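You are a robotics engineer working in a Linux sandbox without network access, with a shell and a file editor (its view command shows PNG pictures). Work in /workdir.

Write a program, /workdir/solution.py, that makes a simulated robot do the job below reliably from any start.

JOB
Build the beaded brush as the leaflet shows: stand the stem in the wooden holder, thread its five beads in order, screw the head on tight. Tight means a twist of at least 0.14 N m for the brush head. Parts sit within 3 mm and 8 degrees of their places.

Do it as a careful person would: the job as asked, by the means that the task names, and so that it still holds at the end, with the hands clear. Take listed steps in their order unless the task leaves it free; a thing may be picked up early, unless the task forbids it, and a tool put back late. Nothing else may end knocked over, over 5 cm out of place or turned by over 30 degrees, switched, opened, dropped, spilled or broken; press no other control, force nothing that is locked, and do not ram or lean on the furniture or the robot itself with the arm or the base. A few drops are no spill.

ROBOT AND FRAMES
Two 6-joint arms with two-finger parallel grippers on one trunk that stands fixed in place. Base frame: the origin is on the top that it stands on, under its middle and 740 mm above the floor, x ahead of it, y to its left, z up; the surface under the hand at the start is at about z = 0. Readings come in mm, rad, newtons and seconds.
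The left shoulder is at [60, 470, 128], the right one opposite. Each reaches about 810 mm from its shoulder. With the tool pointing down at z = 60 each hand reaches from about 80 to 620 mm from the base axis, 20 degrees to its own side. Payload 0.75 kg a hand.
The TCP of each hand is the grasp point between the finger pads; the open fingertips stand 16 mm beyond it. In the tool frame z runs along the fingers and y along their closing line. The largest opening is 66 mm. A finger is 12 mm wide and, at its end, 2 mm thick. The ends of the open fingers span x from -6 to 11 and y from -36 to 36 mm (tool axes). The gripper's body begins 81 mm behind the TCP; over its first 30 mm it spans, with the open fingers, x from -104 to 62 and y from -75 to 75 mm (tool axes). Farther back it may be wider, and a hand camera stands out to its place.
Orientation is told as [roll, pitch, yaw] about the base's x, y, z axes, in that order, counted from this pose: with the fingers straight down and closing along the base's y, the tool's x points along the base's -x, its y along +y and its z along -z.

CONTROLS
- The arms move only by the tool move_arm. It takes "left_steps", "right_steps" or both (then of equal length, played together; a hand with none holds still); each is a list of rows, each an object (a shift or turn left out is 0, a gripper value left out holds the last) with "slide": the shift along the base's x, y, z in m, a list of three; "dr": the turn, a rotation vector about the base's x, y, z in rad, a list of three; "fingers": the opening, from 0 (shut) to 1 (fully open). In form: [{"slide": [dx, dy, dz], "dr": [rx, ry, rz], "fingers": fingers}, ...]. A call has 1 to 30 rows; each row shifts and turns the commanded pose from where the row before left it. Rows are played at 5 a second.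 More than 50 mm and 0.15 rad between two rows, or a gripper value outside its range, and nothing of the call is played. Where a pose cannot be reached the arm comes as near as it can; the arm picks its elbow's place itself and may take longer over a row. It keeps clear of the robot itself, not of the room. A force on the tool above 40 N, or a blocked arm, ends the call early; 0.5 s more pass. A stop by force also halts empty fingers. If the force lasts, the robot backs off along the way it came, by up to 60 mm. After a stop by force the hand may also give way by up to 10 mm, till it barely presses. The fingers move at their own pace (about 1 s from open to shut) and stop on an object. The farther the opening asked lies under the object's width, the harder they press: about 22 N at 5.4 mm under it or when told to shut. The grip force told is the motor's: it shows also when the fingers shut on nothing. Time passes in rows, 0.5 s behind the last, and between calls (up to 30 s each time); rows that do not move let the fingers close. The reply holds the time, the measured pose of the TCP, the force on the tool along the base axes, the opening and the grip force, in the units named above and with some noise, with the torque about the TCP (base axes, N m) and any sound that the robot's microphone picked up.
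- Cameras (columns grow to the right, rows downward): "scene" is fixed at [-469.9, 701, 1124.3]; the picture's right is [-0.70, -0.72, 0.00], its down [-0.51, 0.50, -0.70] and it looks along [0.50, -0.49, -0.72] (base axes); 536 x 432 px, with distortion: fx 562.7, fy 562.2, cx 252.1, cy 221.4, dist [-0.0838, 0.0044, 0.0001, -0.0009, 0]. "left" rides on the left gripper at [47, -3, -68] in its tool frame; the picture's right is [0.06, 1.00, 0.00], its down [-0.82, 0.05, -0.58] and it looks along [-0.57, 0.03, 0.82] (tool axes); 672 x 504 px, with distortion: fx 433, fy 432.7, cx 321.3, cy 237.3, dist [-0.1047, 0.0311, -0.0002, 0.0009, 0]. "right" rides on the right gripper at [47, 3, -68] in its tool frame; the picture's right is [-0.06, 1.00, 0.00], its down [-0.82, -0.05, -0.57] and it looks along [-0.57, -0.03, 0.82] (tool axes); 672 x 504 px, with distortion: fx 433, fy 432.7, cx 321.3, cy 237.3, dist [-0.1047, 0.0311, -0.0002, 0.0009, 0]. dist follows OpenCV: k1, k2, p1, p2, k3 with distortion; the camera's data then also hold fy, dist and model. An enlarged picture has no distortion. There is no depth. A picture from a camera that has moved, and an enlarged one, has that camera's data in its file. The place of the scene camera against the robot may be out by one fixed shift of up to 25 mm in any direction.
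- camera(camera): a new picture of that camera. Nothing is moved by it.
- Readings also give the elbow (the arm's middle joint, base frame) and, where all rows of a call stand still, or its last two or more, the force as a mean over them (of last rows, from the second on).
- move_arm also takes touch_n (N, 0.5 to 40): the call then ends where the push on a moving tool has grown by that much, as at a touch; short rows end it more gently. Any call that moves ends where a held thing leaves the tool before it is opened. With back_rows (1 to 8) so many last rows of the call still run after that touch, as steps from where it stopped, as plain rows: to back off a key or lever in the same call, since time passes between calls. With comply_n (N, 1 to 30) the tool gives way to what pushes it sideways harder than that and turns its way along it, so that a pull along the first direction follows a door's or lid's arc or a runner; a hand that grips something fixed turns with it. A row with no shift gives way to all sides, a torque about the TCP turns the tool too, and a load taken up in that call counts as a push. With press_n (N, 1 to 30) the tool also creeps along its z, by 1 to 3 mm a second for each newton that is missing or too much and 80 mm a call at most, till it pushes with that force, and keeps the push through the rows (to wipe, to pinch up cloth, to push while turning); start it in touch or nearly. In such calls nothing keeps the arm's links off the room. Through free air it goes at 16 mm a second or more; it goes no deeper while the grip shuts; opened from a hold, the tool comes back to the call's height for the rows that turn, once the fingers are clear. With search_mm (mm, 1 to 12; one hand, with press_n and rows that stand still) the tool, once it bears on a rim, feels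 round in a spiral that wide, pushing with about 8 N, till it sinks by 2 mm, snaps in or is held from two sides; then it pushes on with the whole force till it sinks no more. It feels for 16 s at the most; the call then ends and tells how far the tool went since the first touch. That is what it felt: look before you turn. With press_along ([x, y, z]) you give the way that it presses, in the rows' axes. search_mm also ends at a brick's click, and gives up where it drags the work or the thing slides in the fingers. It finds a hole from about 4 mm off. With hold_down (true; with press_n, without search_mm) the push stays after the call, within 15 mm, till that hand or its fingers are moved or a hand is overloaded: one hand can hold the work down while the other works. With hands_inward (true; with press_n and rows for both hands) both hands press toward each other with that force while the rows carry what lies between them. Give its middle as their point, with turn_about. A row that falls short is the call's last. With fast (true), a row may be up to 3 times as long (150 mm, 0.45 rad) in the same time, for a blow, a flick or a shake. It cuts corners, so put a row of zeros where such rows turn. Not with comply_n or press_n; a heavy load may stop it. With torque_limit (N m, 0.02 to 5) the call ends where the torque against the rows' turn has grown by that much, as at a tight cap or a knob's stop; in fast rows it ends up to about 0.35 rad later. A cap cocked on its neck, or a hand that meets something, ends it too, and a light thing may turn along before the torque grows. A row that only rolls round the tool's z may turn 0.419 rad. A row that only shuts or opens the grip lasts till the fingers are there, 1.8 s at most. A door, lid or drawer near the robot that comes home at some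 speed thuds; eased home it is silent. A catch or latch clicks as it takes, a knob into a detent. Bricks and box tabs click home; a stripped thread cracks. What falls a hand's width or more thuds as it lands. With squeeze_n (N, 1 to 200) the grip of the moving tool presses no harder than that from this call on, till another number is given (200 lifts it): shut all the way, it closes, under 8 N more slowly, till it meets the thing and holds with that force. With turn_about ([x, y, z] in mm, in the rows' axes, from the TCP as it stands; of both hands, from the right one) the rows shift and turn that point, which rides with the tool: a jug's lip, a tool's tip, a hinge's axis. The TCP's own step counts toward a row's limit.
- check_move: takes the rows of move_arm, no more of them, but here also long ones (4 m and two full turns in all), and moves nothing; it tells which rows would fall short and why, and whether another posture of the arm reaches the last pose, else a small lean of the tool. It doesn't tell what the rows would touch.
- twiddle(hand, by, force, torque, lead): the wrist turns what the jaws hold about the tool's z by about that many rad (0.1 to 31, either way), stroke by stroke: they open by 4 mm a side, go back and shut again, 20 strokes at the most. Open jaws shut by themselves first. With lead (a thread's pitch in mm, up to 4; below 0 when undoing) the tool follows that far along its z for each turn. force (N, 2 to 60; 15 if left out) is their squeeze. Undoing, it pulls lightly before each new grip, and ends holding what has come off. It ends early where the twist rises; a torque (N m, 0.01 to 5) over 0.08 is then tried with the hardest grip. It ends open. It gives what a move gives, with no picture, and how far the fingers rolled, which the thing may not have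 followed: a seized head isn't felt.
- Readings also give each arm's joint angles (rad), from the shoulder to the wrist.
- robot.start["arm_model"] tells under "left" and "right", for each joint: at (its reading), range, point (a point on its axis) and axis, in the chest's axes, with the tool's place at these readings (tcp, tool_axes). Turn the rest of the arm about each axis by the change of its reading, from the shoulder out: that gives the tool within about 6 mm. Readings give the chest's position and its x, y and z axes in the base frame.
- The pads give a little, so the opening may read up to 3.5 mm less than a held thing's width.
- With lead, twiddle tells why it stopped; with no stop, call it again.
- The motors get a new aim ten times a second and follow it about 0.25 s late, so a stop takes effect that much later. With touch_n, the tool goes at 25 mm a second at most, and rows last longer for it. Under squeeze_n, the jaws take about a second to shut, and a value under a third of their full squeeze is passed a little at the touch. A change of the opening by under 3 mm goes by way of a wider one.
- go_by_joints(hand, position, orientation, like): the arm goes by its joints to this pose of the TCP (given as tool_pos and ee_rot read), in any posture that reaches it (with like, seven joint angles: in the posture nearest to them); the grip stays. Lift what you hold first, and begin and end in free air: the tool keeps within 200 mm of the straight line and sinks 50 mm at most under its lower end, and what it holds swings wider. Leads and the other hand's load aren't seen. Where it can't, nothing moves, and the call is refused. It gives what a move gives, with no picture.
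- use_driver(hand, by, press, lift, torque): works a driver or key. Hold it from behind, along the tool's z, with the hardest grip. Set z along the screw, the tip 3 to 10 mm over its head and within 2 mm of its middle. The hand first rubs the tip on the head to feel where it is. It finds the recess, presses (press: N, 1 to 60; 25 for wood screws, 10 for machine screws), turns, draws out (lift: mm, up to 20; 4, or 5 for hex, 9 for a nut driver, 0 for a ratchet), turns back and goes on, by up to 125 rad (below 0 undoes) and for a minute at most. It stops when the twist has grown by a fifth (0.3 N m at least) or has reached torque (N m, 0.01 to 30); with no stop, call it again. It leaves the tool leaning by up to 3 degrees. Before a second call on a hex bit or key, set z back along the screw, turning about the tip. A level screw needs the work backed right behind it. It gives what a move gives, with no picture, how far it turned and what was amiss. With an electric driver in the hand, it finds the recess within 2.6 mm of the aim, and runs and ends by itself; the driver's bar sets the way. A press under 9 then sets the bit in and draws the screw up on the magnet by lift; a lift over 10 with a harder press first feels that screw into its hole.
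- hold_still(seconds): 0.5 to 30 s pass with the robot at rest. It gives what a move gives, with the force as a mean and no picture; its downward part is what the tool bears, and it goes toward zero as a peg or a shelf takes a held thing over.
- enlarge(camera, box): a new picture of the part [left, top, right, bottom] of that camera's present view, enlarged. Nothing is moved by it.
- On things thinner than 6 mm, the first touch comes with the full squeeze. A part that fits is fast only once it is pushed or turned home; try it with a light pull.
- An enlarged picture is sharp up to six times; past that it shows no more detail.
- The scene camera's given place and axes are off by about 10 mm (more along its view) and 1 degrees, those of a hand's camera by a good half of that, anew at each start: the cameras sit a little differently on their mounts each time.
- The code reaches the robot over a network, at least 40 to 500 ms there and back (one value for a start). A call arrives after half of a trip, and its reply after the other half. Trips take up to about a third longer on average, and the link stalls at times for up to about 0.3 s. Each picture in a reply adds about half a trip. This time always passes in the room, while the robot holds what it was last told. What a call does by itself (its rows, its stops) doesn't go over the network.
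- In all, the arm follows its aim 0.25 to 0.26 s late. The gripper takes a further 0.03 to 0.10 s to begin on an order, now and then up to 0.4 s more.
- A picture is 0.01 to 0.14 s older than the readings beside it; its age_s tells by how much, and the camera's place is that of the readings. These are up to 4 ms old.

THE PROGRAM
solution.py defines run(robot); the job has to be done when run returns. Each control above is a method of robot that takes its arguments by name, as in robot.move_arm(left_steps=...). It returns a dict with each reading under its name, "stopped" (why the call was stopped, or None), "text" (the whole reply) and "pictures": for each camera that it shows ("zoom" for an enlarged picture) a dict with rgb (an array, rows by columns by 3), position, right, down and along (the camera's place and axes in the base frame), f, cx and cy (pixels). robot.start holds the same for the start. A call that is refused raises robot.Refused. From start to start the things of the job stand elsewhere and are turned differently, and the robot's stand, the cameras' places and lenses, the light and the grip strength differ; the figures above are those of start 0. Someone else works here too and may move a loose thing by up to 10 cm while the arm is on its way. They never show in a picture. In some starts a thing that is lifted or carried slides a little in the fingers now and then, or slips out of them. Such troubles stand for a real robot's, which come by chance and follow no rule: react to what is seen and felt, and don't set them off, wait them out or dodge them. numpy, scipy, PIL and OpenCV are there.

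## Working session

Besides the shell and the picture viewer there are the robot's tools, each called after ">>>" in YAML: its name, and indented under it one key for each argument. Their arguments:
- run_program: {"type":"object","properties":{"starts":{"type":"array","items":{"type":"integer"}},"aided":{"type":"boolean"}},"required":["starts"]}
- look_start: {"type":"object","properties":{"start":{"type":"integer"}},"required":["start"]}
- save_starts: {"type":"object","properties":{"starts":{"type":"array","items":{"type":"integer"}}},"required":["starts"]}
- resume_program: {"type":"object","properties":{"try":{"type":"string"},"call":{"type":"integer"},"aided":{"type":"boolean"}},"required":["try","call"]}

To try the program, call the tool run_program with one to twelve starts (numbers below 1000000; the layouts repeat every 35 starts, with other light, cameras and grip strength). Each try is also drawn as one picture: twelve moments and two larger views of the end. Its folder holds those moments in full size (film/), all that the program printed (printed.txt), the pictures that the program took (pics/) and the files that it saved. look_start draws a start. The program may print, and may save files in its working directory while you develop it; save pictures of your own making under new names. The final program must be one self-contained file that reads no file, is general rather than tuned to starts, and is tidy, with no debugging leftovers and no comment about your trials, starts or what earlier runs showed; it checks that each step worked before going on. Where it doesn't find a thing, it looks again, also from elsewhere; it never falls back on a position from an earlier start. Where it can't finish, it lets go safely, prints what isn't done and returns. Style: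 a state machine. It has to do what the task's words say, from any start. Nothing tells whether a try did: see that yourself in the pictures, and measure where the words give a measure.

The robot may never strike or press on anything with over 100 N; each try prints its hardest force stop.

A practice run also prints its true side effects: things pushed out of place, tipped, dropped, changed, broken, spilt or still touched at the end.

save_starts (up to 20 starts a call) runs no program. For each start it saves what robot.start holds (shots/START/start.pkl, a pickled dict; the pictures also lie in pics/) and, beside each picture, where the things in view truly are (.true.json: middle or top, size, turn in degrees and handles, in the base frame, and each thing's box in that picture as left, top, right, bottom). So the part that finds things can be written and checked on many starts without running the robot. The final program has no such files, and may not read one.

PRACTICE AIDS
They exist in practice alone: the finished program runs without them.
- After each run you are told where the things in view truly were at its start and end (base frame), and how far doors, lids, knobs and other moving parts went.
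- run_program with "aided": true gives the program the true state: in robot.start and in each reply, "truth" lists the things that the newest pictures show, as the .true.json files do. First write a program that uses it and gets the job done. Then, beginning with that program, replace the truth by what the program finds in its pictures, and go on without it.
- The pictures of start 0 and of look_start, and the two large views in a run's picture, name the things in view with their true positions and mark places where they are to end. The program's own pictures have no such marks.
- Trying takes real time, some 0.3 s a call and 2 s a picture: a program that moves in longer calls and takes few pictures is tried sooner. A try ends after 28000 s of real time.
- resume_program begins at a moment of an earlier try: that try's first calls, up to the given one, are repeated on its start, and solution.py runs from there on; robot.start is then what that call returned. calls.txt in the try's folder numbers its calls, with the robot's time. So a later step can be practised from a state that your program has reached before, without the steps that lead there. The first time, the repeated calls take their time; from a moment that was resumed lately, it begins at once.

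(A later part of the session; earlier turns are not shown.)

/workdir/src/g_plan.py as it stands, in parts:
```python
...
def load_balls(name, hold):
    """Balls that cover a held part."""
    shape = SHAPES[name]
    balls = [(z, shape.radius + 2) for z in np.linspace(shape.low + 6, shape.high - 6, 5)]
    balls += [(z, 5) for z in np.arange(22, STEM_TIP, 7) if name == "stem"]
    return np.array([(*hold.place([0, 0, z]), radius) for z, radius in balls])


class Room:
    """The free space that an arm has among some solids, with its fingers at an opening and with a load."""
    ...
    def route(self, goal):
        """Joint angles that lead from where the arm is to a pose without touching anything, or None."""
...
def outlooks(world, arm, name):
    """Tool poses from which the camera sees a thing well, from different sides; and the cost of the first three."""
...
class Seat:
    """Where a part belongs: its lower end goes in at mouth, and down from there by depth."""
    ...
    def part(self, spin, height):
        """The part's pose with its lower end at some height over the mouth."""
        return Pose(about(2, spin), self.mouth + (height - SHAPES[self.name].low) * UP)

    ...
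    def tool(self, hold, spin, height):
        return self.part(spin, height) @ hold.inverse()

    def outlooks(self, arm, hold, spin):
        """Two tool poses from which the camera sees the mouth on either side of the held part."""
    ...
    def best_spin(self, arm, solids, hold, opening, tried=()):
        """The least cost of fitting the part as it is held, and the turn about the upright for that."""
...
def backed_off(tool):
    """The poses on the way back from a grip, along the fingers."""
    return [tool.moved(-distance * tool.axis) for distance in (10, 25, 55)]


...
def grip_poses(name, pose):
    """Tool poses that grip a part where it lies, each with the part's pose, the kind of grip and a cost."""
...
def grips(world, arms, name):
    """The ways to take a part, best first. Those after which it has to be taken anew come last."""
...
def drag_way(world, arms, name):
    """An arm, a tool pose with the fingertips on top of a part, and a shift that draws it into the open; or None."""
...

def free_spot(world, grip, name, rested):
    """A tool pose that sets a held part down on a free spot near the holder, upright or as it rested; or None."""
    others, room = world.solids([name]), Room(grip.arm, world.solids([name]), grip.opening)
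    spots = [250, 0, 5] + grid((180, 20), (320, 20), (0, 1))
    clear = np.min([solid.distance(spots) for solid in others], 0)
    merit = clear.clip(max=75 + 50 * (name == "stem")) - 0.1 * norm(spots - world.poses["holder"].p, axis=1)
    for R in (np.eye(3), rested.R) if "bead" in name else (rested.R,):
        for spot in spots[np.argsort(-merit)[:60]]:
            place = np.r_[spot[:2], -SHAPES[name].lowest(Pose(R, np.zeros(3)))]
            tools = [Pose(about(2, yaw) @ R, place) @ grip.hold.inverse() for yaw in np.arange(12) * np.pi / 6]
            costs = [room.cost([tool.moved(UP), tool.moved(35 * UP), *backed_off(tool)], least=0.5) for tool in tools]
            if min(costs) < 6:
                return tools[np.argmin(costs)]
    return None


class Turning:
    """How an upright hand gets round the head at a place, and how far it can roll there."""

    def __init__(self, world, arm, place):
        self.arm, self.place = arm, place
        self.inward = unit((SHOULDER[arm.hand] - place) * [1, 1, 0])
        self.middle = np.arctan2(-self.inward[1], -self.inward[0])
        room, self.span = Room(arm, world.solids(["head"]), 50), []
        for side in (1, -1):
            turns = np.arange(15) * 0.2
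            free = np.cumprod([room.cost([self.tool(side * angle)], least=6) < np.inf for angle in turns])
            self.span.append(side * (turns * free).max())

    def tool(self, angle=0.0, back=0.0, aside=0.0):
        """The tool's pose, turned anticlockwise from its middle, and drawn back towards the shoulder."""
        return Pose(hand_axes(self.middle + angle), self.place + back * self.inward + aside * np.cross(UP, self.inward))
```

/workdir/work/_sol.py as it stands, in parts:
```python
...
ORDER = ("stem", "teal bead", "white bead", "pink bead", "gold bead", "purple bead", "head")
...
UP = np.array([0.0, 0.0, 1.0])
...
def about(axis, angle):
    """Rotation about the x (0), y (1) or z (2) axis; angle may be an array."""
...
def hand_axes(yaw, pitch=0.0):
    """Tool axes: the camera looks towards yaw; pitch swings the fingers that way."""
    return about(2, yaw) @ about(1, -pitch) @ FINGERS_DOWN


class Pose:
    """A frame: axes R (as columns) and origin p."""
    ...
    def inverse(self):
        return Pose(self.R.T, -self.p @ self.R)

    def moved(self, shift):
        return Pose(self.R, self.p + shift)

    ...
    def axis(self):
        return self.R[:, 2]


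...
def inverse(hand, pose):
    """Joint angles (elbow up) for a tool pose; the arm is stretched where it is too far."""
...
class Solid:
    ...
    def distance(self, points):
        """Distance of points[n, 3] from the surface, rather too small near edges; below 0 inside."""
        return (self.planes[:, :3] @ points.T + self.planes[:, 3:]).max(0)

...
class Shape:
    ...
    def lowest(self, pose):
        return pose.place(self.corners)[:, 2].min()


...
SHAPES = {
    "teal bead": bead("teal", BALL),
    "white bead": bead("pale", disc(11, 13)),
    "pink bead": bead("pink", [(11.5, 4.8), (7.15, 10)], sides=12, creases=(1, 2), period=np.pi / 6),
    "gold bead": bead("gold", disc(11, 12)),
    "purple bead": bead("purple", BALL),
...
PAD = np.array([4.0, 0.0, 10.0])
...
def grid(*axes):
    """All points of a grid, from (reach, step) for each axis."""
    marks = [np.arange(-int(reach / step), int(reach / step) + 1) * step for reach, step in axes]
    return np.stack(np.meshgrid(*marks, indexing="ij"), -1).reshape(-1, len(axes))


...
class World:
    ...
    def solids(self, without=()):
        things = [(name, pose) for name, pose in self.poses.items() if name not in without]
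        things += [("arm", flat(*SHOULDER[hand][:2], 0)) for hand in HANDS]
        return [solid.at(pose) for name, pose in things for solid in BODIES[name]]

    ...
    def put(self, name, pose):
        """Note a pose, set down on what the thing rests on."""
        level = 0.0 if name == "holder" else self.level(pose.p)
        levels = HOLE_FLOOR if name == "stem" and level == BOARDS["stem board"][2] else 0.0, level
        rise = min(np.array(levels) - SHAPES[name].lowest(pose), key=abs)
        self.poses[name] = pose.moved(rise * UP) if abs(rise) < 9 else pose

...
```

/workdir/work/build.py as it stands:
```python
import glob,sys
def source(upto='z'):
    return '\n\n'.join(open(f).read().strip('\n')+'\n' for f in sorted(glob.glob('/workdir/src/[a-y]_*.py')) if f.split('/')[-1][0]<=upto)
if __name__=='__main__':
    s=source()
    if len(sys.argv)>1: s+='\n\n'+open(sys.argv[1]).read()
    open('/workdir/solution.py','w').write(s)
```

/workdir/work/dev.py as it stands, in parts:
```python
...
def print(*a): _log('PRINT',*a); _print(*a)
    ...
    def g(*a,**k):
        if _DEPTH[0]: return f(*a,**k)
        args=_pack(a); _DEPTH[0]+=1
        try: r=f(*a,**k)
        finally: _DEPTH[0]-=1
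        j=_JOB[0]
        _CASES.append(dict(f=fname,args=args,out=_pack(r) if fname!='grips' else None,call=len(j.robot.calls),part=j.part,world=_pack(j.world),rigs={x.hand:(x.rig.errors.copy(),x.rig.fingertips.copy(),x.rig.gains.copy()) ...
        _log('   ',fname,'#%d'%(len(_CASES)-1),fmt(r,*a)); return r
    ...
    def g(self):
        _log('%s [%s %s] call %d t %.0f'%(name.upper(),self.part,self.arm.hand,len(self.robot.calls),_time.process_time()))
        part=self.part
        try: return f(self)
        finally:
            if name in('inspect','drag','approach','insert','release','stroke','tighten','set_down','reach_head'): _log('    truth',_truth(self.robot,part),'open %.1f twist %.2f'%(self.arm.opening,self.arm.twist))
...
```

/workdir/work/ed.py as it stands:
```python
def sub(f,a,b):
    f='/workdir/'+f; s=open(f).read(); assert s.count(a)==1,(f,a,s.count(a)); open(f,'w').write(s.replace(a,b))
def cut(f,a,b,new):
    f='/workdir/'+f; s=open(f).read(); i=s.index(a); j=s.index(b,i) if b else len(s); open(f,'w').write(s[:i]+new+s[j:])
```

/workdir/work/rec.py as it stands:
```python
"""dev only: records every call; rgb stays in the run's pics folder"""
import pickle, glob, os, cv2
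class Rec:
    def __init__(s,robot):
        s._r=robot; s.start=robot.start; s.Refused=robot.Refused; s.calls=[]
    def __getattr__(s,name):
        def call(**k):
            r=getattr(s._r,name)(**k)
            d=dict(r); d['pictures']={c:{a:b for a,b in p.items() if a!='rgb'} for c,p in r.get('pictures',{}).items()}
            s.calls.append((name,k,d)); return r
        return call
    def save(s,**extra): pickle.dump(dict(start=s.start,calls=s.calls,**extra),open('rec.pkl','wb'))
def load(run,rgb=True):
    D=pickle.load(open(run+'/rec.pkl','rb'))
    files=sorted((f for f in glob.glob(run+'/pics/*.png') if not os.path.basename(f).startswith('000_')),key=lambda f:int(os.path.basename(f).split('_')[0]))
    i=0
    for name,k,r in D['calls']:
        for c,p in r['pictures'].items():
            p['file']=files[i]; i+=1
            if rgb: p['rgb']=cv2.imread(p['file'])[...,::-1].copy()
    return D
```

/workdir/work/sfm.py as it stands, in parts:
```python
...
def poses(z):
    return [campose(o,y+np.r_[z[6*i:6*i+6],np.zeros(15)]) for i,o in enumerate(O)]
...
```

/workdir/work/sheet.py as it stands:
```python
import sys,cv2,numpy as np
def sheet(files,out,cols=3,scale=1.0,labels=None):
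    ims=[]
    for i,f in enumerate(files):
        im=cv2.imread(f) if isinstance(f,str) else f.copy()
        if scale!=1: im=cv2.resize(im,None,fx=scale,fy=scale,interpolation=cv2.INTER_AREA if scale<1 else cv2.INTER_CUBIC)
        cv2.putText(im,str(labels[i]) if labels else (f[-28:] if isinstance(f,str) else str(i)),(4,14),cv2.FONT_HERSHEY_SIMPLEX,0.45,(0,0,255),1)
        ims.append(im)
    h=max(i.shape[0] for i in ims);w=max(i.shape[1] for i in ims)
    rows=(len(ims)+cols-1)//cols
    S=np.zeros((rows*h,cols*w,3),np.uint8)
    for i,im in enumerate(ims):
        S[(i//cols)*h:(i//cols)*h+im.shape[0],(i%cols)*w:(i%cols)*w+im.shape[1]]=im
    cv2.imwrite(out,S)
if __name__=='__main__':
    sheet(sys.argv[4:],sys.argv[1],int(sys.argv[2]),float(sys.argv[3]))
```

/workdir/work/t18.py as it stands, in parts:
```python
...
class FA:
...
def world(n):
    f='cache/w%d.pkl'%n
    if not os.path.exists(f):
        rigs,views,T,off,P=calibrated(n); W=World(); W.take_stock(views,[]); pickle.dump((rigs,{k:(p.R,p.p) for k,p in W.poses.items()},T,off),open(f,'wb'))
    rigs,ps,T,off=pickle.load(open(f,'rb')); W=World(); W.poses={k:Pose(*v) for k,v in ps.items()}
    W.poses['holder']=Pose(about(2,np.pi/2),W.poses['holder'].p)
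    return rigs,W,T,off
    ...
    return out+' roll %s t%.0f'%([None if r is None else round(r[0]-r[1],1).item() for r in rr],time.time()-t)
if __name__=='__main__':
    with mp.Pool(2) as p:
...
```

```bash
cd /workdir/work && python3 an.py '037*' | cut -c1-200 | grep -v "looking again\|RECOVER"; for r in 148 152; do echo; sed -n '/INJECT drop stem/,/INSPECT \[teal/p' ../runs/037_start$r/log.txt | cut -c1-200; done
```

```text
== 037_start148
   stem right c86 | PRINT INJECT drop stem at [208.  -75.2  78.6]
   stem right c86 | PRINT stem: it left the fingers
   stem right c152 | lower False 8:1.2/4 5:0.5/3 3:0.2/6 -1:1.4/1 -1:0.4/5 -1:1.0/8 -1:0.9/10 -1:0.7/10 -1:0.5/17
   stem right c200 | find_load #14 d[-0.8  0.2 -0.8] turn [ 1.7 -2.7 -0. ] share 0.27
   stem right c201 | SET_DOWN [stem right] call 201 t 29
   stem right c246 | SET_DOWN [stem right] call 246 t 36
   stem right c287 | SET_DOWN [stem right] call 287 t 44
   stem right c330 | SET_DOWN [stem right] call 330 t 51
   stem right c375 | SET_DOWN [stem right] call 375 t 58
   stem right c375 | PRINT Not done: the stem is not fitted, the teal bead is not fitted, the white bead is not fitted, the pink bead is not fitted, the gold bead is not fitted, the purple be
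== 037_start152
   stem right c84 | PRINT INJECT drop stem at [ 208.2 -103.6   82. ]
   stem right c84 | PRINT stem: it left the fingers
   stem right c149 | lower False 9:1.2/5 6:0.3/5 4:0.9/5 1:0.9/3 -0:0.6/4 -2:1.2/6 -2:0.5/6 -3:1.0/13
   stem right c189 | lower False 8:0.6/6 6:0.5/4 3:0.2/5 1:0.5/5 -0:0.6/5 -2:0.6/4 -2:0.6/17
   stem right c238 | SET_DOWN [stem right] call 238 t 47
   stem right c281 | SET_DOWN [stem right] call 281 t 55
   stem right c324 | SET_DOWN [stem right] call 324 t 63
   white bead right c507 | PRINT INJECT drop white bead at [ 180.  -104.4  173.6]
   white bead right c507 | lower False 15:0.6/6 10:0.8/5 7:1.1/6 4:0.8/5 1:1.0/5 -1:0.4/4 -2:0.4/5 -3:1.3/8 -3:2.1/12
   white bead right c507 | PRINT white bead: it left the fingers
   pink bead left c578 | PRINT INJECT drop pink bead at [ 205.2 -103.3  174.5]
   pink bead left c578 | PRINT pink bead: it left the fingers
   head left c833 | PRINT INJECT drop head at [149.5 -90.6 201. ]
   head left c833 | PRINT head: it left the fingers
   head right c921 | SET_DOWN [head right] call 921 t 116

PRINT INJECT drop stem at [208.  -75.2  78.6]
PRINT stem: it left the fingers
RECOVER [stem right] call 91 t 9
SEARCH [stem right] call 94 t 9
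PRINT stem: looking again
    take_stock #7 missing []
INSPECT [stem left] call 140 t 13
    recognise #8 stem [255.6 -55.4   8.7] tilt 92 yaw 144 edges 0.54
    truth [292.0, -39.0, 7.0] tilt 95 yaw -71.0 open 66.0 twist -0.04
PLAN [stem right] call 152 t 20
    grips #9 0
DRAG [stem right] call 152 t 21
    sharpen #10 stem d[-0.1 -1.4 -0.5] tilt 93 edges 0.62
    lower False 8:1.2/4 5:0.5/3 3:0.2/6 -1:1.4/1 -1:0.4/5 -1:1.0/8 -1:0.9/10 -1:0.7/10 -1:0.5/17
    truth [292.0, -39.0, 7.0] tilt 95 yaw -71.0 open 6.0 twist 0.00
INSPECT [stem right] call 172 t 21
    recognise #11 stem [271.2 -98.1   8.9] tilt 99 yaw 146 edges 0.47
    truth [309.0, -81.0, 7.0] tilt 95 yaw -71.0 open 66.0 twist 0.00
PLAN [stem right] call 182 t 28
    grips #12 19 right slant 1.55 open 39
APPROACH [stem right] call 186 t 28
    sharpen #13 stem d[-1.2  0.3 -2.2] tilt 97 edges 0.37
    truth [309.0, -81.0, 7.0] tilt 95 yaw -71.0 open 38.6 twist -0.01
GRASP [stem right] call 197 t 28
CARRY [stem right] call 200 t 28
    find_load #14 d[-0.8  0.2 -0.8] turn [ 1.7 -2.7 -0. ] share 0.27
SET_DOWN [stem right] call 201 t 29
    lower True 33:0.3/3 30:0.8/5 25:0.4/6 20:0.8/4 15:1.1/5 10:0.7/4 6:0.9/6 3:2.0/1 2:0.8/2 1:0.7/4 -1:0.3/3
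    truth [304.0, -80.0, 29.0] tilt 96 yaw -67.0 open 38.5 twist -0.04
INSPECT [stem right] call 217 t 29
    recognise #15 stem [  70.  -237.1    7.4] tilt 94 yaw -104 edges 0.56
    truth [68.0, -192.0, 7.0] tilt 95 yaw -6.0 open 65.5 twist -0.02
PLAN [stem right] call 228 t 36
    grips #16 12 right slant 1.30 open 39
APPROACH [stem right] call 232 t 36
    sharpen #17 stem d[-0.3 -1.  -1.4] tilt 93 edges 0.57
    truth [68.0, -192.0, 7.0] tilt 95 yaw -6.0 open 38.5 twist 0.02
GRASP [stem right] call 242 t 36
CARRY [stem right] call 245 t 36
    find_load #18 d[-0.1  0.  -1.1] turn [-0.  -1.2  0.5] share 0.60
SET_DOWN [stem right] call 246 t 36
    lower True 29:0.8/0 26:0.6/6 21:0.8/5 15:0.9/5 11:0.6/4 7:1.0/5 3:1.0/3 2:0.5/6 1:0.5/6 0:0.4/5
    truth [69.0, -193.0, 39.0] tilt 95 yaw -7.0 open 39.3 twist -0.01
INSPECT [stem right] call 260 t 36
    recognise #19 stem [  70.  -239.1    7.9] tilt 94 yaw -39 edges 0.50
    truth [46.0, -198.0, 7.0] tilt 95 yaw 24.0 open 66.0 twist 0.02
PLAN [stem right] call 270 t 44
    grips #20 10 right slant 1.30 open 39
APPROACH [stem right] call 274 t 44
    sharpen #21 stem d[ 0.2 -1.3 -1.2] tilt 93 edges 0.51
    truth [46.0, -198.0, 7.0] tilt 95 yaw 24.0 open 39.0 twist 0.02
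GRASP [stem right] call 283 t 44
CARRY [stem right] call 286 t 44
    find_load #22 d[-0.2  0.1 -0.6] turn [ 0.5 -1.5  0.8] share 0.58
SET_DOWN [stem right] call 287 t 44
    lower True 33:1.2/0 30:1.1/5 26:0.1/4 20:0.6/5 15:0.5/5 11:0.5/6 5:0.4/5 2:1.7/4 2:0.3/1 1:1.3/5 0:0.4/4
    truth [46.0, -201.0, 41.0] tilt 95 yaw 24.0 open 39.3 twist -0.00
INSPECT [stem right] call 302 t 44
    recognise #23 stem [  69.6 -239.4    8. ] tilt 94 yaw -42 edges 0.56
    truth [45.0, -199.0, 7.0] tilt 95 yaw 25.0 open 66.0 twist -0.06
PLAN [stem right] call 313 t 50
    grips #24 10 right slant 1.30 open 39
APPROACH [stem right] call 317 t 51
    sharpen #25 stem d[ 0.  -1.  -0.2] tilt 93 edges 0.61
    truth [45.0, -199.0, 7.0] tilt 95 yaw 25.0 open 39.0 twist 0.01
GRASP [stem right] call 326 t 51
CARRY [stem right] call 329 t 51
    find_load #26 d[-0.5  0.   0.5] turn [ 0.1 -1.4  0.2] share 0.57
SET_DOWN [stem right] call 330 t 51
    lower True 33:1.1/1 29:0.5/5 23:0.8/4 18:0.9/4 13:0.1/4 8:0.5/4 6:1.1/5 5:0.3/4 3:0.5/4 1:0.8/6 -0:0.4/7
    truth [45.0, -200.0, 40.0] tilt 95 yaw 25.0 open 39.3 twist 0.03
INSPECT [stem right] call 345 t 51
    recognise #27 stem [  69.9 -239.4    8.1] tilt 94 yaw -49 edges 0.56
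    truth [45.0, -199.0, 7.0] tilt 95 yaw 25.0 open 66.0 twist -0.03
PLAN [stem right] call 356 t 57
    grips #28 10 right slant 1.30 open 39
APPROACH [stem right] call 360 t 58
    sharpen #29 stem d[-0.  -0.8 -1.5] tilt 92 edges 0.60
    truth [45.0, -199.0, 7.0] tilt 95 yaw 25.0 open 39.0 twist 0.06
GRASP [stem right] call 371 t 58
CARRY [stem right] call 374 t 58
    find_load #30 d[-0.1  0.1 -0.4] turn [ 0.1 -0.7  0.4] share 0.57
SET_DOWN [stem right] call 375 t 58
    truth [45.0, -201.0, 40.0] tilt 95 yaw 25.0 open 19.2 twist 0.00
FINISH [stem right] call 375 t 58
    lower True 32:0.5/3 28:2.7/5 24:0.5/5 18:0.4/5 13:0.2/5 8:0.7/6 5:0.5/4 3:0.5/4 1:0.7/5 -0:1.2/8
PRINT Not done: the stem is not fitted, the teal bead is not fitted, the white bead is not fitted, the pink bead is not fitted, the gold bead is not fitted, the purple bead is not fitted, the head is 

PRINT INJECT drop stem at [ 208.2 -103.6   82. ]
PRINT stem: it left the fingers
RECOVER [stem right] call 87 t 10
SEARCH [stem right] call 90 t 10
PRINT stem: looking again
    take_stock #7 missing []
INSPECT [stem left] call 136 t 15
    recognise #8 stem [ 262.7 -138.5    8.6] tilt 95 yaw 73 edges 0.52
    truth [268.0, -177.0, 7.0] tilt 95 yaw 9.0 open 65.9 twist -0.03
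PLAN [stem right] call 149 t 21
    grips #9 0
DRAG [stem right] call 149 t 21
    sharpen #10 stem d[ 0.2 -0.3 -0.6] tilt 94 edges 0.59
    lower False 9:1.2/5 6:0.3/5 4:0.9/5 1:0.9/3 -0:0.6/4 -2:1.2/6 -2:0.5/6 -3:1.0/13
    truth [268.0, -177.0, 7.0] tilt 95 yaw 9.0 open 6.0 twist -0.03
INSPECT [stem right] call 168 t 21
    recognise #11 stem [ 260.7 -148.2    8.1] tilt 95 yaw 88 edges 0.55
    recognise #12 stem [ 260.1 -148.4    8.8] tilt 95 yaw 80 edges 0.52
    truth [266.0, -187.0, 7.0] tilt 95 yaw 10.0 open 65.9 twist -0.03
PLAN [stem right] call 189 t 39
    grips #13 0
DRAG [stem right] call 189 t 39
    sharpen #14 stem d[ 0.4 -0.4 -0.9] tilt 94 edges 0.59
    lower False 8:0.6/6 6:0.5/4 3:0.2/5 1:0.5/5 -0:0.6/5 -2:0.6/4 -2:0.6/17
    truth [266.0, -187.0, 7.0] tilt 95 yaw 10.0 open 5.7 twist 0.01
INSPECT [stem right] call 207 t 40
    recognise #15 stem [ 234.3 -182.9    8.5] tilt 103 yaw 82 edges 0.46
    truth [241.0, -220.0, 7.0] tilt 95 yaw 10.0 open 65.9 twist -0.03
PLAN [stem right] call 218 t 47
    grips #16 7 right slant 1.80 open 39
APPROACH [stem right] call 222 t 47
    sharpen #17 stem d[-0.   2.  -3.9] tilt 99 edges 0.47
    truth [241.0, -220.0, 7.0] tilt 95 yaw 10.0 open 39.6 twist -0.18
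GRASP [stem right] call 234 t 47
CARRY [stem right] call 237 t 47
    find_load #18 d[ 0.3  0.3 -0.5] turn [ 2.6 -3.1 -0.2] share 0.62
SET_DOWN [stem right] call 238 t 47
    lower True 32:1.5/5 27:0.8/6 22:0.8/6 18:0.1/5 12:0.9/5 8:0.1/5 5:0.9/5 3:0.2/4 1:0.6/6 -0:0.9/6
    truth [242.0, -219.0, 38.0] tilt 94 yaw 12.0 open 39.2 twist 0.01
INSPECT [stem right] call 252 t 48
    recognise #19 stem [ 210.  -321.2    8.1] tilt 93 yaw 148 edges 0.50
    truth [252.0, -331.0, 7.0] tilt 95 yaw 74.0 open 65.9 twist 0.06
PLAN [stem right] call 262 t 54
    grips #20 9 right slant 1.30 open 39
APPROACH [stem right] call 267 t 54
    sharpen #21 stem d[-1.1  0.9 -1.3] tilt 93 edges 0.62
    truth [252.0, -331.0, 7.0] tilt 95 yaw 74.0 open 39.1 twist -0.03
GRASP [stem right] call 277 t 55
CARRY [stem right] call 280 t 55
    find_load #22 d[-0.2  0.1 -1.5] turn [-0.3  3.  -0.2] share 0.63
SET_DOWN [stem right] call 281 t 55
    lower True 35:0.6/4 29:1.1/4 24:1.3/5 20:0.4/5 14:0.6/4 10:0.4/5 5:1.6/2 3:0.7/5 2:0.8/4 0:0.2/7
    truth [251.0, -331.0, 42.0] tilt 95 yaw 74.0 open 39.3 twist 0.03
INSPECT [stem right] call 297 t 55
    recognise #23 stem [ 209.9 -318.     8. ] tilt 93 yaw -72 edges 0.52
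    truth [203.0, -272.0, 7.0] tilt 95 yaw -166.0 open 65.9 twist 0.05
PLAN [stem right] call 307 t 62
    grips #24 11 right slant 1.10 open 39
APPROACH [stem right] call 311 t 62
    sharpen #25 stem d[-0.3 -1.6 -1.1] tilt 94 edges 0.55
    truth [203.0, -272.0, 7.0] tilt 95 yaw -166.0 open 39.1 twist 0.05
GRASP [stem right] call 320 t 62
CARRY [stem right] call 323 t 62
    find_load #26 d[-0.3  0.2 -0.8] turn [-0.3 -1.5  0.8] share 0.53
SET_DOWN [stem right] call 324 t 63
    lower True 33:0.9/4 28:0.8/5 24:1.0/5 18:1.1/4 14:0.9/4 8:0.3/4 7:1.2/6 5:0.2/5 2:0.9/4 -0:0.3/5
    truth [202.0, -273.0, 41.0] tilt 95 yaw -167.0 open 39.3 twist -0.01
INSPECT [stem right] call 340 t 63
    recognise #27 stem [ 210.6 -322.     7.9] tilt 95 yaw 154 edges 0.43
    truth [241.0, -350.0, 7.0] tilt 95 yaw 44.0 open 65.9 twist 0.00
PLAN [stem right] call 351 t 70
    grips #28 12 right slant 0.90 open 39
APPROACH [stem right] call 355 t 70
    sharpen #29 stem d[-0.6  1.9 -2. ] tilt 92 edges 0.59
    truth [241.0, -350.0, 7.0] tilt 95 yaw 44.0 open 39.1 twist -0.02
GRASP [stem right] call 366 t 70
CARRY [stem right] call 369 t 70
    find_load #30 d[ 0.1  0.2 -1.7] turn [-2.1  3.7  1.5] share 0.51
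    find_load #31 d[-0.6 -0.1  0.2] turn [ 0.5 -2.8  0.2] share 0.41
ALIGN [stem right] call 374 t 71
    sharpen #32 holder d[ 0.9 -0.1 -1.5] tilt 0 edges 0.58
INSERT [stem right] call 378 t 71
    find_load #33 d[-0.9 -0.   1.9] turn [1.3 3.5 0.6] share 0.41
    lower True 15:0.7/4 9:1.0/3 4:1.1/3 4:1.5/4 3:0.4/4 1:0.0/4 -1:0.6/5 -2:0.6/7 -3:0.7/8 -5:0.9/5 -7:0.8/6 -8:1.0/6 -10:1.0/6 -12:1.0/6 -13:1.0/6
    find_load #34 d[ 1.2  0.  -1.7] turn [-1.3 -1.  -0.8] share 0.39
    truth [178.0, -102.0, 73.0] tilt 2 yaw 92.0 open 19.3 twist 0.07
RELEASE [stem right] call 396 t 71
    sharpen #35 stem d[-0.5 -0.1  0.3] tilt 0 edges 0.61
    truth [180.0, -100.0, 72.0] tilt 0 yaw 90.0 open 39.3 twist -0.00
INSPECT [teal bead right] call 401 t 72
```

```bash
cd /workdir/work && export OMP_NUM_THREADS=1 OPENBLAS_NUM_THREADS=1 && python3 - <<'E'
from ed import *
cut('src/g_plan.py','def free_spot(world','class Turning','''def free_spot(world, grip, name, rested):
    """A tool pose that sets a held part down on a free spot near the holder, upright or as it rested; or None.

    A part that lies is turned so that the hand can come down on it aslant from its upper end.
    """
    others, room = world.solids([name]), Room(grip.arm, world.solids([name]), grip.opening)

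    def clear(points):
        return np.min([solid.distance(points) for solid in others], 0)

    def cost(pose):
        tool, (x, y, z) = pose @ grip.hold.inverse(), pose.axis
        aslant = backed_off(Pose(hand_axes(np.arctan2(-y, -x), 0.75), pose.p))
        if clear(load_balls(name, pose)[:, :3]).min() < 20:
            return np.inf
        return (room.cost([tool.moved(UP), tool.moved(35 * UP), *backed_off(tool)], least=0.5)
                + (min(room.cost(aslant), 3) if abs(z) < 0.5 else 0))

    spots = [250, 0, 5] + grid((180, 20), (320, 20), (0, 1))
    merit = clear(spots).clip(max=75) - 0.1 * norm(spots - world.poses["holder"].p, axis=1)
    for R, most in product((np.eye(3), rested.R) if "bead" in name else (rested.R,), (2.5, 8)):
        height = -SHAPES[name].lowest(Pose(R, np.zeros(3)))
        for x, y, _ in spots[np.argsort(-merit)[:80]]:
            pose = min((Pose(about(2, yaw) @ R, [x, y, height]) for yaw in np.arange(12) * np.pi / 6), key=cost)
            if cost(pose) < most:
                return pose @ grip.hold.inverse()
    return None


''')
E
cat > t77.py <<'E'
# random lying stems/heads in all layouts: drag if needed, grip, re-lay; count steps till a fitting grip
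from S import *
import multiprocessing as mp
from t18 import FA,world
def one(k):
    n=k%35; g=np.random.default_rng(k); name=sys.argv[1]
    rigs,W,T,off=world(n); arms=[FA(r) for r in rigs.values()]; t=time.time()
    for f in ORDER[:ORDER.index(name)]:
        s=Seat(f,W.poses['holder']); W.poses[f]=s.part(np.pi/2,-s.depth)
    home=W.poses[name].p; H=W.poses['holder'].p
    while True:
        xy=(home+g.uniform()*(H-home))[:2]+g.normal(0,50,2)
        R=about(2,g.uniform(0,7))@about(1,np.radians(95 if name=='stem' else 90))@about(2,np.pi/6*(name=='stem'))
        pose=Pose(R,[*xy,0]); pose.p[2]=-SHAPES[name].lowest(pose)
        b=load_balls(name,pose)
        if min((s.distance(b[:,:3])-b[:,3]+2).min() for s in W.solids([name]))>0: break
    W.poses[name]=pose; out='%3d %s '%(k,pose.p[:2].round()); ok=False; sd=dr=0
    while sd<5 and dr<5:
        if min(outlooks(W,a,name)[1] for a in arms)>99: out+=' NOLOOK'
        G=[g_ for g_ in grips(W,arms,name)[:40] if Room(g_.arm,W.solids(),g_.opening).route(backed_off(g_.tool)[-1])]
        if not G:
            w=drag_way(W,arms,name); dr+=1
            if not w: out+=' NODRAG'; break
            out+=' drag'; W.poses[name]=W.poses[name].moved(w[2]); continue
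        gr=G[0]; out+=' %s%.1f'%(gr.arm.hand[0],np.arctan2(-gr.hold.axis[0],-gr.hold.axis[2]))
        if Seat(name,W.poses["holder"]).best_spin(gr.arm,W.solids([name]),gr.hold,gr.opening)[0]<99: ok=True; break
        t0=time.time(); goal=free_spot(W,gr,name,gr.tool@gr.hold); sd+=1
        if not goal: out+=' NOSPOT'; break
        W.put(name,goal@gr.hold); out+=' lay%s(%.0fs)'%(W.poses[name].p[:2].round(),time.time()-t0)
    return out+(' OK' if ok else ' FAIL')+' t%.0f'%(time.time()-t)
if __name__=='__main__':
    with mp.Pool(2) as p:
        for o in p.imap(one,range(int(sys.argv[2]),int(sys.argv[3]))): print(o,flush=True)
E
timeout 570 python3 t77.py stem 0 50
```

```text
  0 [282. -25.]  r1.3 lay[ 130. -260.](1s) r1.1 lay[ 130. -260.](1s) r1.1 lay[ 130. -260.](1s) r1.1 lay[ 130. -260.](1s) r1.1 lay[ 130. -260.](1s) FAIL t6
  1 [215. -85.]  r1.1 OK t0
  2 [118. -87.]  r1.1 OK t0
  3 [ 135. -203.]  r1.6 lay[170. -80.](1s) r1.1 OK t2
  4 [ 235. -122.]  l2.1 lay[  90. -100.](1s) r0.9 OK t2
  5 [173. -99.]  r1.1 OK t0
  6 [ 312. -275.]  r1.1 OK t0
  7 [181. -97.]  r1.8 lay[ 250. -180.](1s) r1.1 OK t2
  8 [ 268. -287.]  r1.6 lay[  70. -200.](1s) r1.6 lay[  70. -200.](1s) r1.6 lay[  70. -200.](1s) r1.6 lay[  70. -200.](1s) r1.6 lay[  70. -200.](1s) FAIL t6
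  9 [ 489. -232.]  r0.9 OK t0
 10 [ 148. -208.]  r1.3 lay[ 390. -100.](1s) r1.1 OK t2
 11 [319.  58.]  r2.1 lay[390. 100.](1s) l1.1 OK t1
 12 [ 135. -184.]  r1.6 lay[ 210. -320.](1s) r0.9 OK t1
 13 [ 77. -30.]  r2.1 lay[ 330. -100.](1s) l0.9 OK t2
 14 [ 109. -204.]  r0.9 OK t0
 15 [ 231. -166.]  r1.6 lay[ 250. -180.](1s) r1.3 lay[ 250. -180.](1s) r1.1 OK t3
 16 [133. -90.]  r1.1 OK t0
 17 [ 177. -181.]  r1.1 OK t0
 18 [273. -75.]  drag l2.1 lay[110. -80.](1s) r0.9 OK t2
 19 [ 119. -201.]  r0.9 OK t0
 20 [ 372. -154.]  r1.1 OK t0
 21 [ 160. -185.]  r1.8 lay[ 270. -240.](1s) r0.9 OK t1
 22 [ 195. -200.]  r1.3 lay[ 150. -200.](1s) r1.3 lay[ 150. -200.](1s) r1.3 lay[ 150. -200.](1s) r1.3 lay[ 150. -200.](1s) r1.3 lay[ 150. -200.](1s) FAIL t8
 23 [ 155. -114.]  r0.9 OK t0
 24 [247. -71.]  r1.6 lay[ 170. -140.](1s) l1.1 OK t2
 25 [ 274. -193.]  r0.9 OK t0
 26 [ 205. -211.]  drag r0.9 OK t1
 27 [ 107. -255.]  r1.1 OK t0
 28 [160. -84.]  l2.1 lay[ 310. -120.](1s) r1.1 OK t2
 29 [103. -88.]  r0.9 OK t0
 30 [ 170. -207.]  r0.9 OK t0
 31 [ 291. -193.]  r1.1 OK t0
 32 [ 400. -165.]  drag drag drag drag drag FAIL t1
 33 [ 251. -184.]  r1.8 lay[ 290. -100.](1s) l0.9 OK t2
 34 [ 11. -87.]  r0.9 OK t0
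 35 [226.  11.]  l1.8 lay[270.   0.](2s) r1.3 lay[ 130. -260.](1s) r1.1 lay[ 130. -260.](1s) r1.1 lay[ 130. -260.](1s) r1.1 lay[ 130. -260.](1s) FAIL t7
 36 [ 188. -106.]  r1.6 lay[ 310. -140.](1s) r1.3 lay[ 310. -140.](1s) r1.1 OK t3
 37 [ 177. -259.]  r0.9 OK t0
 38 [ 329. -153.]  r1.1 OK t0
 39 [ 171. -189.]  r2.1 lay[ 270. -220.](1s) r1.1 OK t2
 40 [ 189. -138.]  r1.1 OK t0
 41 [ 246. -194.]  r1.1 OK t0
 42 [138. -32.]  r1.1 OK t0
 43 [ 222. -196.]  r1.6 lay[  70. -200.](1s) r1.6 lay[  70. -200.](1s) r1.6 lay[  70. -200.](1s) r1.6 lay[  70. -200.](1s) r1.5 lay[  70. -200.](1s) FAIL t6
 44 [ 361. -182.]  r1.1 OK t0
 45 [ 215. -171.]  r1.3 lay[ 390. -100.](1s) r1.1 OK t2
 46 [338.  77.]  r1.1 OK t0
 47 [ 134. -145.]  r2.1 lay[ 210. -320.](1s) r0.9 OK t1
 48 [ 296. -166.]  r1.1 OK t0
 49 [ 169. -185.]  l2.1 lay[  70. -120.](1s) r0.9 OK t2
```

```bash
cd /workdir/work && export OMP_NUM_THREADS=1 OPENBLAS_NUM_THREADS=1 && python3 - <<'E'
from ed import *
cut('src/g_plan.py','    def cost(pose):\n        tool, (x, y, z)','    spots = [250','''    def effort(tool):
        return room.cost([tool.moved(UP), tool.moved(35 * UP), *backed_off(tool)], least=0.5)

    def cost(pose):
        now = effort(pose @ grip.hold.inverse()) if clear(load_balls(name, pose)[:, :3]).min() > 20 else np.inf
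        if now == np.inf or abs(pose.axis[2]) > 0.5:
            return now
        return now + min([4, *(effort(tool) for tool, _, (_, slant), _ in grip_poses(name, pose) if 0.7 < slant < 1)])

''')
sub('src/g_plan.py','(2.5, 8)','(4, 9)')
sub('work/t77.py',"out+=' drag';","out+=' drag%s'%w[2][:2].round();")
E
timeout 570 python3 t77.py stem 0 70 | grep -v "  r0.9 OK\|  r1.1 OK"
```

```text
  0 [282. -25.]  r1.3 lay[ 130. -260.](0s) r0.9 OK t1
  3 [ 135. -203.]  r1.6 lay[170. -60.](0s) r0.9 OK t1
  4 [ 235. -122.]  l2.1 lay[ 70. 160.](0s) l0.9 OK t1
  7 [181. -97.]  r1.8 lay[ 250. -180.](0s) r0.9 OK t1
  8 [ 268. -287.]  r1.6 lay[  70. -200.](0s) r0.9 lay[  70. -200.](0s) r0.9 lay[  70. -200.](0s) r0.9 lay[  70. -200.](0s) r0.9 lay[  70. -200.](0s) FAIL t2
 10 [ 148. -208.]  r1.3 lay[ 110. -120.](0s) r0.9 OK t1
 11 [319.  58.]  r2.1 lay[ 330. -140.](1s) r0.9 OK t1
 12 [ 135. -184.]  r1.6 lay[ 210. -320.](0s) r0.9 OK t1
 13 [ 77. -30.]  r2.1 lay[ 330. -120.](0s) r1.1 OK t1
 15 [ 231. -166.]  r1.6 lay[ 250. -180.](0s) r0.9 OK t1
 18 [273. -75.]  drag[45.  0.] l2.1 lay[ 90. 100.](0s) l0.9 OK t1
 21 [ 160. -185.]  r1.8 lay[ 270. -240.](0s) r0.9 OK t1
 22 [ 195. -200.]  r1.3 lay[ 150. -200.](0s) r0.9 OK t1
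 24 [247. -71.]  r1.6 lay[ 170. -140.](0s) r0.9 OK t1
 26 [ 205. -211.]  drag[ -0. -45.] r0.9 OK t1
 28 [160. -84.]  l2.1 lay[ 90. 180.](0s) l0.9 OK t1
 32 [ 400. -165.]  drag[-32. -32.] drag[-17. -42.] drag[-32. -32.] drag[-42. -17.] drag[-45.   0.] FAIL t1
 33 [ 251. -184.]  r1.8 lay[ 290. -100.](0s) r1.1 OK t1
 35 [226.  11.]  l1.8 lay[270.   0.](0s) l0.9 OK t1
 36 [ 188. -106.]  r1.6 lay[ 310. -140.](0s) r0.9 OK t1
 39 [ 171. -189.]  r2.1 lay[ 270. -220.](0s) r0.9 OK t1
 43 [ 222. -196.]  r1.6 lay[  70. -200.](0s) r0.9 lay[  70. -200.](0s) r0.9 lay[  70. -200.](0s) r0.9 lay[  70. -200.](0s) r0.9 lay[  70. -200.](0s) FAIL t2
 45 [ 215. -171.]  r1.3 lay[ 390. -100.](0s) r1.1 OK t1
 47 [ 134. -145.]  r2.1 lay[ 210. -320.](0s) r0.9 OK t1
 49 [ 169. -185.]  l2.1 lay[310. 220.](0s) l0.9 lay[310. 220.](0s) l0.9 lay[310. 220.](0s) l0.9 lay[310. 220.](0s) l0.9 lay[310. 220.](0s) FAIL t3
 51 [  97. -173.]  r2.1 lay[  70. -120.](0s) r0.9 lay[  70. -120.](0s) r0.9 lay[  70. -120.](0s) r0.9 lay[  70. -120.](0s) r0.9 lay[  70. -120.](0s) FAIL t2
 53 [ 215. -157.]  r1.8 lay[110. -80.](0s) r0.9 OK t1
 54 [ 182. -186.]  r1.6 lay[  70. -280.](0s) r0.9 OK t1
 56 [182.  13.]  l1.8 lay[ 90. 120.](0s) l0.9 lay[ 90. 120.](0s) l0.9 lay[ 90. 120.](0s) l0.9 lay[ 90. 120.](0s) l0.9 lay[ 90. 120.](0s) FAIL t2
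 57 [ 265. -131.]  drag[32. 32.] r1.8 lay[ 150. -200.](0s) r0.9 OK t1
 59 [334.  29.]  l1.6 lay[350. 220.](0s) l0.9 OK t1
 60 [ 328. -216.]  r1.3 lay[  90. -140.](0s) r0.9 OK t1
 61 [ 256. -253.]  drag[-45.   0.] drag[-32. -32.] drag[-45.   0.] drag[-32.  32.] r1.8 lay[ 110. -200.](0s) r0.9 OK t1
 62 [ 100. -197.]  r1.6 lay[  90. -180.](0s) r0.9 OK t1
 64 [166. -81.]  l1.1 OK t0
 65 [ 212. -192.]  r2.1 lay[ 130. -120.](0s) r0.9 OK t1
 67 [ 293. -199.]  drag[-45.   0.] r0.9 OK t1
 69 [  20. -164.]  l2.1 lay[290.  80.](0s) l0.9 OK t1
```

```bash
cd /workdir && sed -n '/^def drag_way/,/^class Turning/p' src/g_plan.py && cat work/t77.py | head -5 && ls runs | tail -3
```

```text
def drag_way(world, arms, name):
    """An arm, a tool pose with the fingertips on top of a part, and a shift that draws it into the open; or None."""
    pose, others = world.poses[name], world.solids([name])
    top = np.r_[pose.p[:2], pose.place(SHAPES[name].corners)[:, 2].max()]
    tools = [Pose(R, top - R @ FINGERTIPS) for yaw in np.arange(12) * np.pi / 6
             for R in (hand_axes(yaw, pitch) for pitch in (0.15, 0.45, -0.2))]
    rooms = [Room(arm, others, 40) for arm in arms]

    def openness(shift):
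        way = top + np.linspace(0.2, 1, 5)[:, None] * shift - 5 * UP
        return -np.mean(1 / np.min([solid.distance(way) for solid in others], 0).clip(1))

    for shift in sorted(45 * about(2, np.arange(16) * np.pi / 8)[:, :, 0], key=openness, reverse=True)[:6]:
        costs = {(room.arm, tool): room.cost([*backed_off(tool), tool.moved(5 * UP), tool.moved(shift + 5 * UP)])
                 for room in rooms for tool in tools}
        if min(costs.values()) < np.inf:
            return *min(costs, key=costs.get), shift
    return None


def free_spot(world, grip, name, rested):
    """A tool pose that sets a held part down on a free spot near the holder, upright or as it rested; or None.

    A part that lies is turned so that the hand can come down on it aslant from its upper end.
    """
    others, room = world.solids([name]), Room(grip.arm, world.solids([name]), grip.opening)

    def clear(points):
        return np.min([solid.distance(points) for solid in others], 0)

    def effort(tool):
        return room.cost([tool.moved(UP), tool.moved(35 * UP), *backed_off(tool)], least=0.5)

    def cost(pose):
        now = effort(pose @ grip.hold.inverse()) if clear(load_balls(name, pose)[:, :3]).min() > 20 else np.inf
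        if now == np.inf or abs(pose.axis[2]) > 0.5:
            return now
        return now + min([4, *(effort(tool) for tool, _, (_, slant), _ in grip_poses(name, pose) if 0.7 < slant < 1)])

    spots = [250, 0, 5] + grid((180, 20), (320, 20), (0, 1))
    merit = clear(spots).clip(max=75) - 0.1 * norm(spots - world.poses["holder"].p, axis=1)
    for R, most in product((np.eye(3), rested.R) if "bead" in name else (rested.R,), (4, 9)):
        height = -SHAPES[name].lowest(Pose(R, np.zeros(3)))
        for x, y, _ in spots[np.argsort(-merit)[:80]]:
            pose = min((Pose(about(2, yaw) @ R, [x, y, height]) for yaw in np.arange(12) * np.pi / 6), key=cost)
            if cost(pose) < most:
                return pose @ grip.hold.inverse()
    return None


class Turning:
# random lying stems/heads in all layouts: drag if needed, grip, re-lay; count steps till a fitting grip
from S import *
import multiprocessing as mp
from t18 import FA,world
def one(k):
036_start153
037_start148
037_start152
```

```bash
cd /workdir/work && export OMP_NUM_THREADS=1 OPENBLAS_NUM_THREADS=1 && cat > t78.py <<'E'
# which slants of the stem can be fitted, per layout and arm
from S import *
from t18 import FA,world
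for n in range(35):
    rigs,W,T,off=world(n); arms=[FA(r) for r in rigs.values()]; seat=Seat('stem',W.poses['holder']); others=W.solids(['stem']); out='%2d '%n
    for arm in arms:
        out+=' | '+arm.hand[0]
        for slant in (0.7,0.8,0.9,1.0,1.1):
            R=hand_axes(np.pi/6,slant); c=[]
            for extra in (0,np.pi/6):
                R=hand_axes(np.pi/6+extra,slant)
                hold=Pose(R,[0,0,9]-R@PAD).inverse()
                c.append(seat.best_spin(arm,others,hold,39)[0])
            out+=' %.1f:%s'%(slant,''.join('y' if x<99 else '-' for x in c))
    print(out)
E
python3 t78.py
```

```text
 0  | r 0.7:yy 0.8:yy 0.9:yy 1.0:yy 1.1:-- | l 0.7:yy 0.8:yy 0.9:yy 1.0:y- 1.1:--
 1  | r 0.7:yy 0.8:yy 0.9:yy 1.0:yy 1.1:yy | l 0.7:yy 0.8:yy 0.9:yy 1.0:yy 1.1:yy
 2  | r 0.7:yy 0.8:yy 0.9:yy 1.0:yy 1.1:yy | l 0.7:yy 0.8:yy 0.9:yy 1.0:-y 1.1:-y
 3  | r 0.7:yy 0.8:yy 0.9:yy 1.0:yy 1.1:yy | l 0.7:yy 0.8:yy 0.9:-y 1.0:-- 1.1:--
 4  | r 0.7:yy 0.8:yy 0.9:yy 1.0:yy 1.1:y- | l 0.7:yy 0.8:yy 0.9:yy 1.0:yy 1.1:y-
 5  | r 0.7:yy 0.8:yy 0.9:yy 1.0:yy 1.1:yy | l 0.7:yy 0.8:yy 0.9:yy 1.0:yy 1.1:yy
 6  | r 0.7:yy 0.8:yy 0.9:yy 1.0:yy 1.1:yy | l 0.7:yy 0.8:yy 0.9:yy 1.0:-y 1.1:--
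 7  | r 0.7:yy 0.8:yy 0.9:yy 1.0:yy 1.1:yy | l 0.7:yy 0.8:yy 0.9:yy 1.0:yy 1.1:-y
 8  | r 0.7:yy 0.8:yy 0.9:-y 1.0:-- 1.1:-- | l 0.7:yy 0.8:yy 0.9:yy 1.0:yy 1.1:y-
 9  | r 0.7:yy 0.8:yy 0.9:yy 1.0:yy 1.1:yy | l 0.7:yy 0.8:yy 0.9:yy 1.0:yy 1.1:-y
10  | r 0.7:yy 0.8:yy 0.9:yy 1.0:yy 1.1:yy | l 0.7:yy 0.8:yy 0.9:yy 1.0:yy 1.1:yy
11  | r 0.7:yy 0.8:yy 0.9:yy 1.0:yy 1.1:y- | l 0.7:yy 0.8:yy 0.9:yy 1.0:yy 1.1:yy
12  | r 0.7:yy 0.8:yy 0.9:yy 1.0:-y 1.1:-- | l 0.7:y- 0.8:y- 0.9:-- 1.0:-- 1.1:--
13  | r 0.7:yy 0.8:yy 0.9:yy 1.0:yy 1.1:yy | l 0.7:yy 0.8:yy 0.9:yy 1.0:yy 1.1:yy
14  | r 0.7:yy 0.8:yy 0.9:yy 1.0:yy 1.1:yy | l 0.7:yy 0.8:yy 0.9:-- 1.0:-- 1.1:--
15  | r 0.7:yy 0.8:yy 0.9:yy 1.0:yy 1.1:yy | l 0.7:yy 0.8:yy 0.9:yy 1.0:yy 1.1:-y
16  | r 0.7:yy 0.8:yy 0.9:-y 1.0:-- 1.1:-- | l 0.7:yy 0.8:yy 0.9:y- 1.0:y- 1.1:--
17  | r 0.7:yy 0.8:yy 0.9:yy 1.0:yy 1.1:yy | l 0.7:yy 0.8:yy 0.9:yy 1.0:yy 1.1:yy
18  | r 0.7:yy 0.8:yy 0.9:yy 1.0:yy 1.1:-y | l 0.7:yy 0.8:yy 0.9:yy 1.0:yy 1.1:-y
19  | r 0.7:yy 0.8:yy 0.9:yy 1.0:-y 1.1:-y | l 0.7:yy 0.8:yy 0.9:yy 1.0:yy 1.1:--
20  | r 0.7:yy 0.8:yy 0.9:yy 1.0:yy 1.1:yy | l 0.7:yy 0.8:yy 0.9:yy 1.0:yy 1.1:yy
21  | r 0.7:yy 0.8:-y 0.9:y- 1.0:y- 1.1:-- | l 0.7:yy 0.8:yy 0.9:-y 1.0:yy 1.1:-y
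22  | r 0.7:yy 0.8:yy 0.9:yy 1.0:yy 1.1:-- | l 0.7:yy 0.8:yy 0.9:yy 1.0:yy 1.1:-y
23  | r 0.7:yy 0.8:yy 0.9:yy 1.0:yy 1.1:yy | l 0.7:yy 0.8:yy 0.9:yy 1.0:yy 1.1:-y
24  | r 0.7:yy 0.8:yy 0.9:yy 1.0:yy 1.1:-y | l 0.7:yy 0.8:yy 0.9:yy 1.0:y- 1.1:y-
25  | r 0.7:yy 0.8:yy 0.9:yy 1.0:yy 1.1:yy | l 0.7:y- 0.8:y- 0.9:y- 1.0:y- 1.1:y-
26  | r 0.7:yy 0.8:yy 0.9:yy 1.0:yy 1.1:y- | l 0.7:yy 0.8:yy 0.9:yy 1.0:yy 1.1:yy
27  | r 0.7:yy 0.8:yy 0.9:yy 1.0:yy 1.1:yy | l 0.7:yy 0.8:yy 0.9:yy 1.0:yy 1.1:y-
28  | r 0.7:yy 0.8:yy 0.9:yy 1.0:yy 1.1:yy | l 0.7:yy 0.8:yy 0.9:yy 1.0:yy 1.1:yy
29  | r 0.7:yy 0.8:yy 0.9:yy 1.0:y- 1.1:-- | l 0.7:yy 0.8:yy 0.9:yy 1.0:y- 1.1:y-
30  | r 0.7:yy 0.8:yy 0.9:yy 1.0:yy 1.1:yy | l 0.7:yy 0.8:yy 0.9:yy 1.0:yy 1.1:yy
31  | r 0.7:yy 0.8:yy 0.9:yy 1.0:yy 1.1:yy | l 0.7:yy 0.8:yy 0.9:yy 1.0:yy 1.1:-y
32  | r 0.7:yy 0.8:yy 0.9:yy 1.0:yy 1.1:yy | l 0.7:yy 0.8:yy 0.9:yy 1.0:yy 1.1:yy
33  | r 0.7:yy 0.8:yy 0.9:yy 1.0:yy 1.1:yy | l 0.7:yy 0.8:yy 0.9:yy 1.0:yy 1.1:y-
34  | r 0.7:yy 0.8:yy 0.9:yy 1.0:-y 1.1:-y | l 0.7:yy 0.8:yy 0.9:yy 1.0:y- 1.1:y-
```

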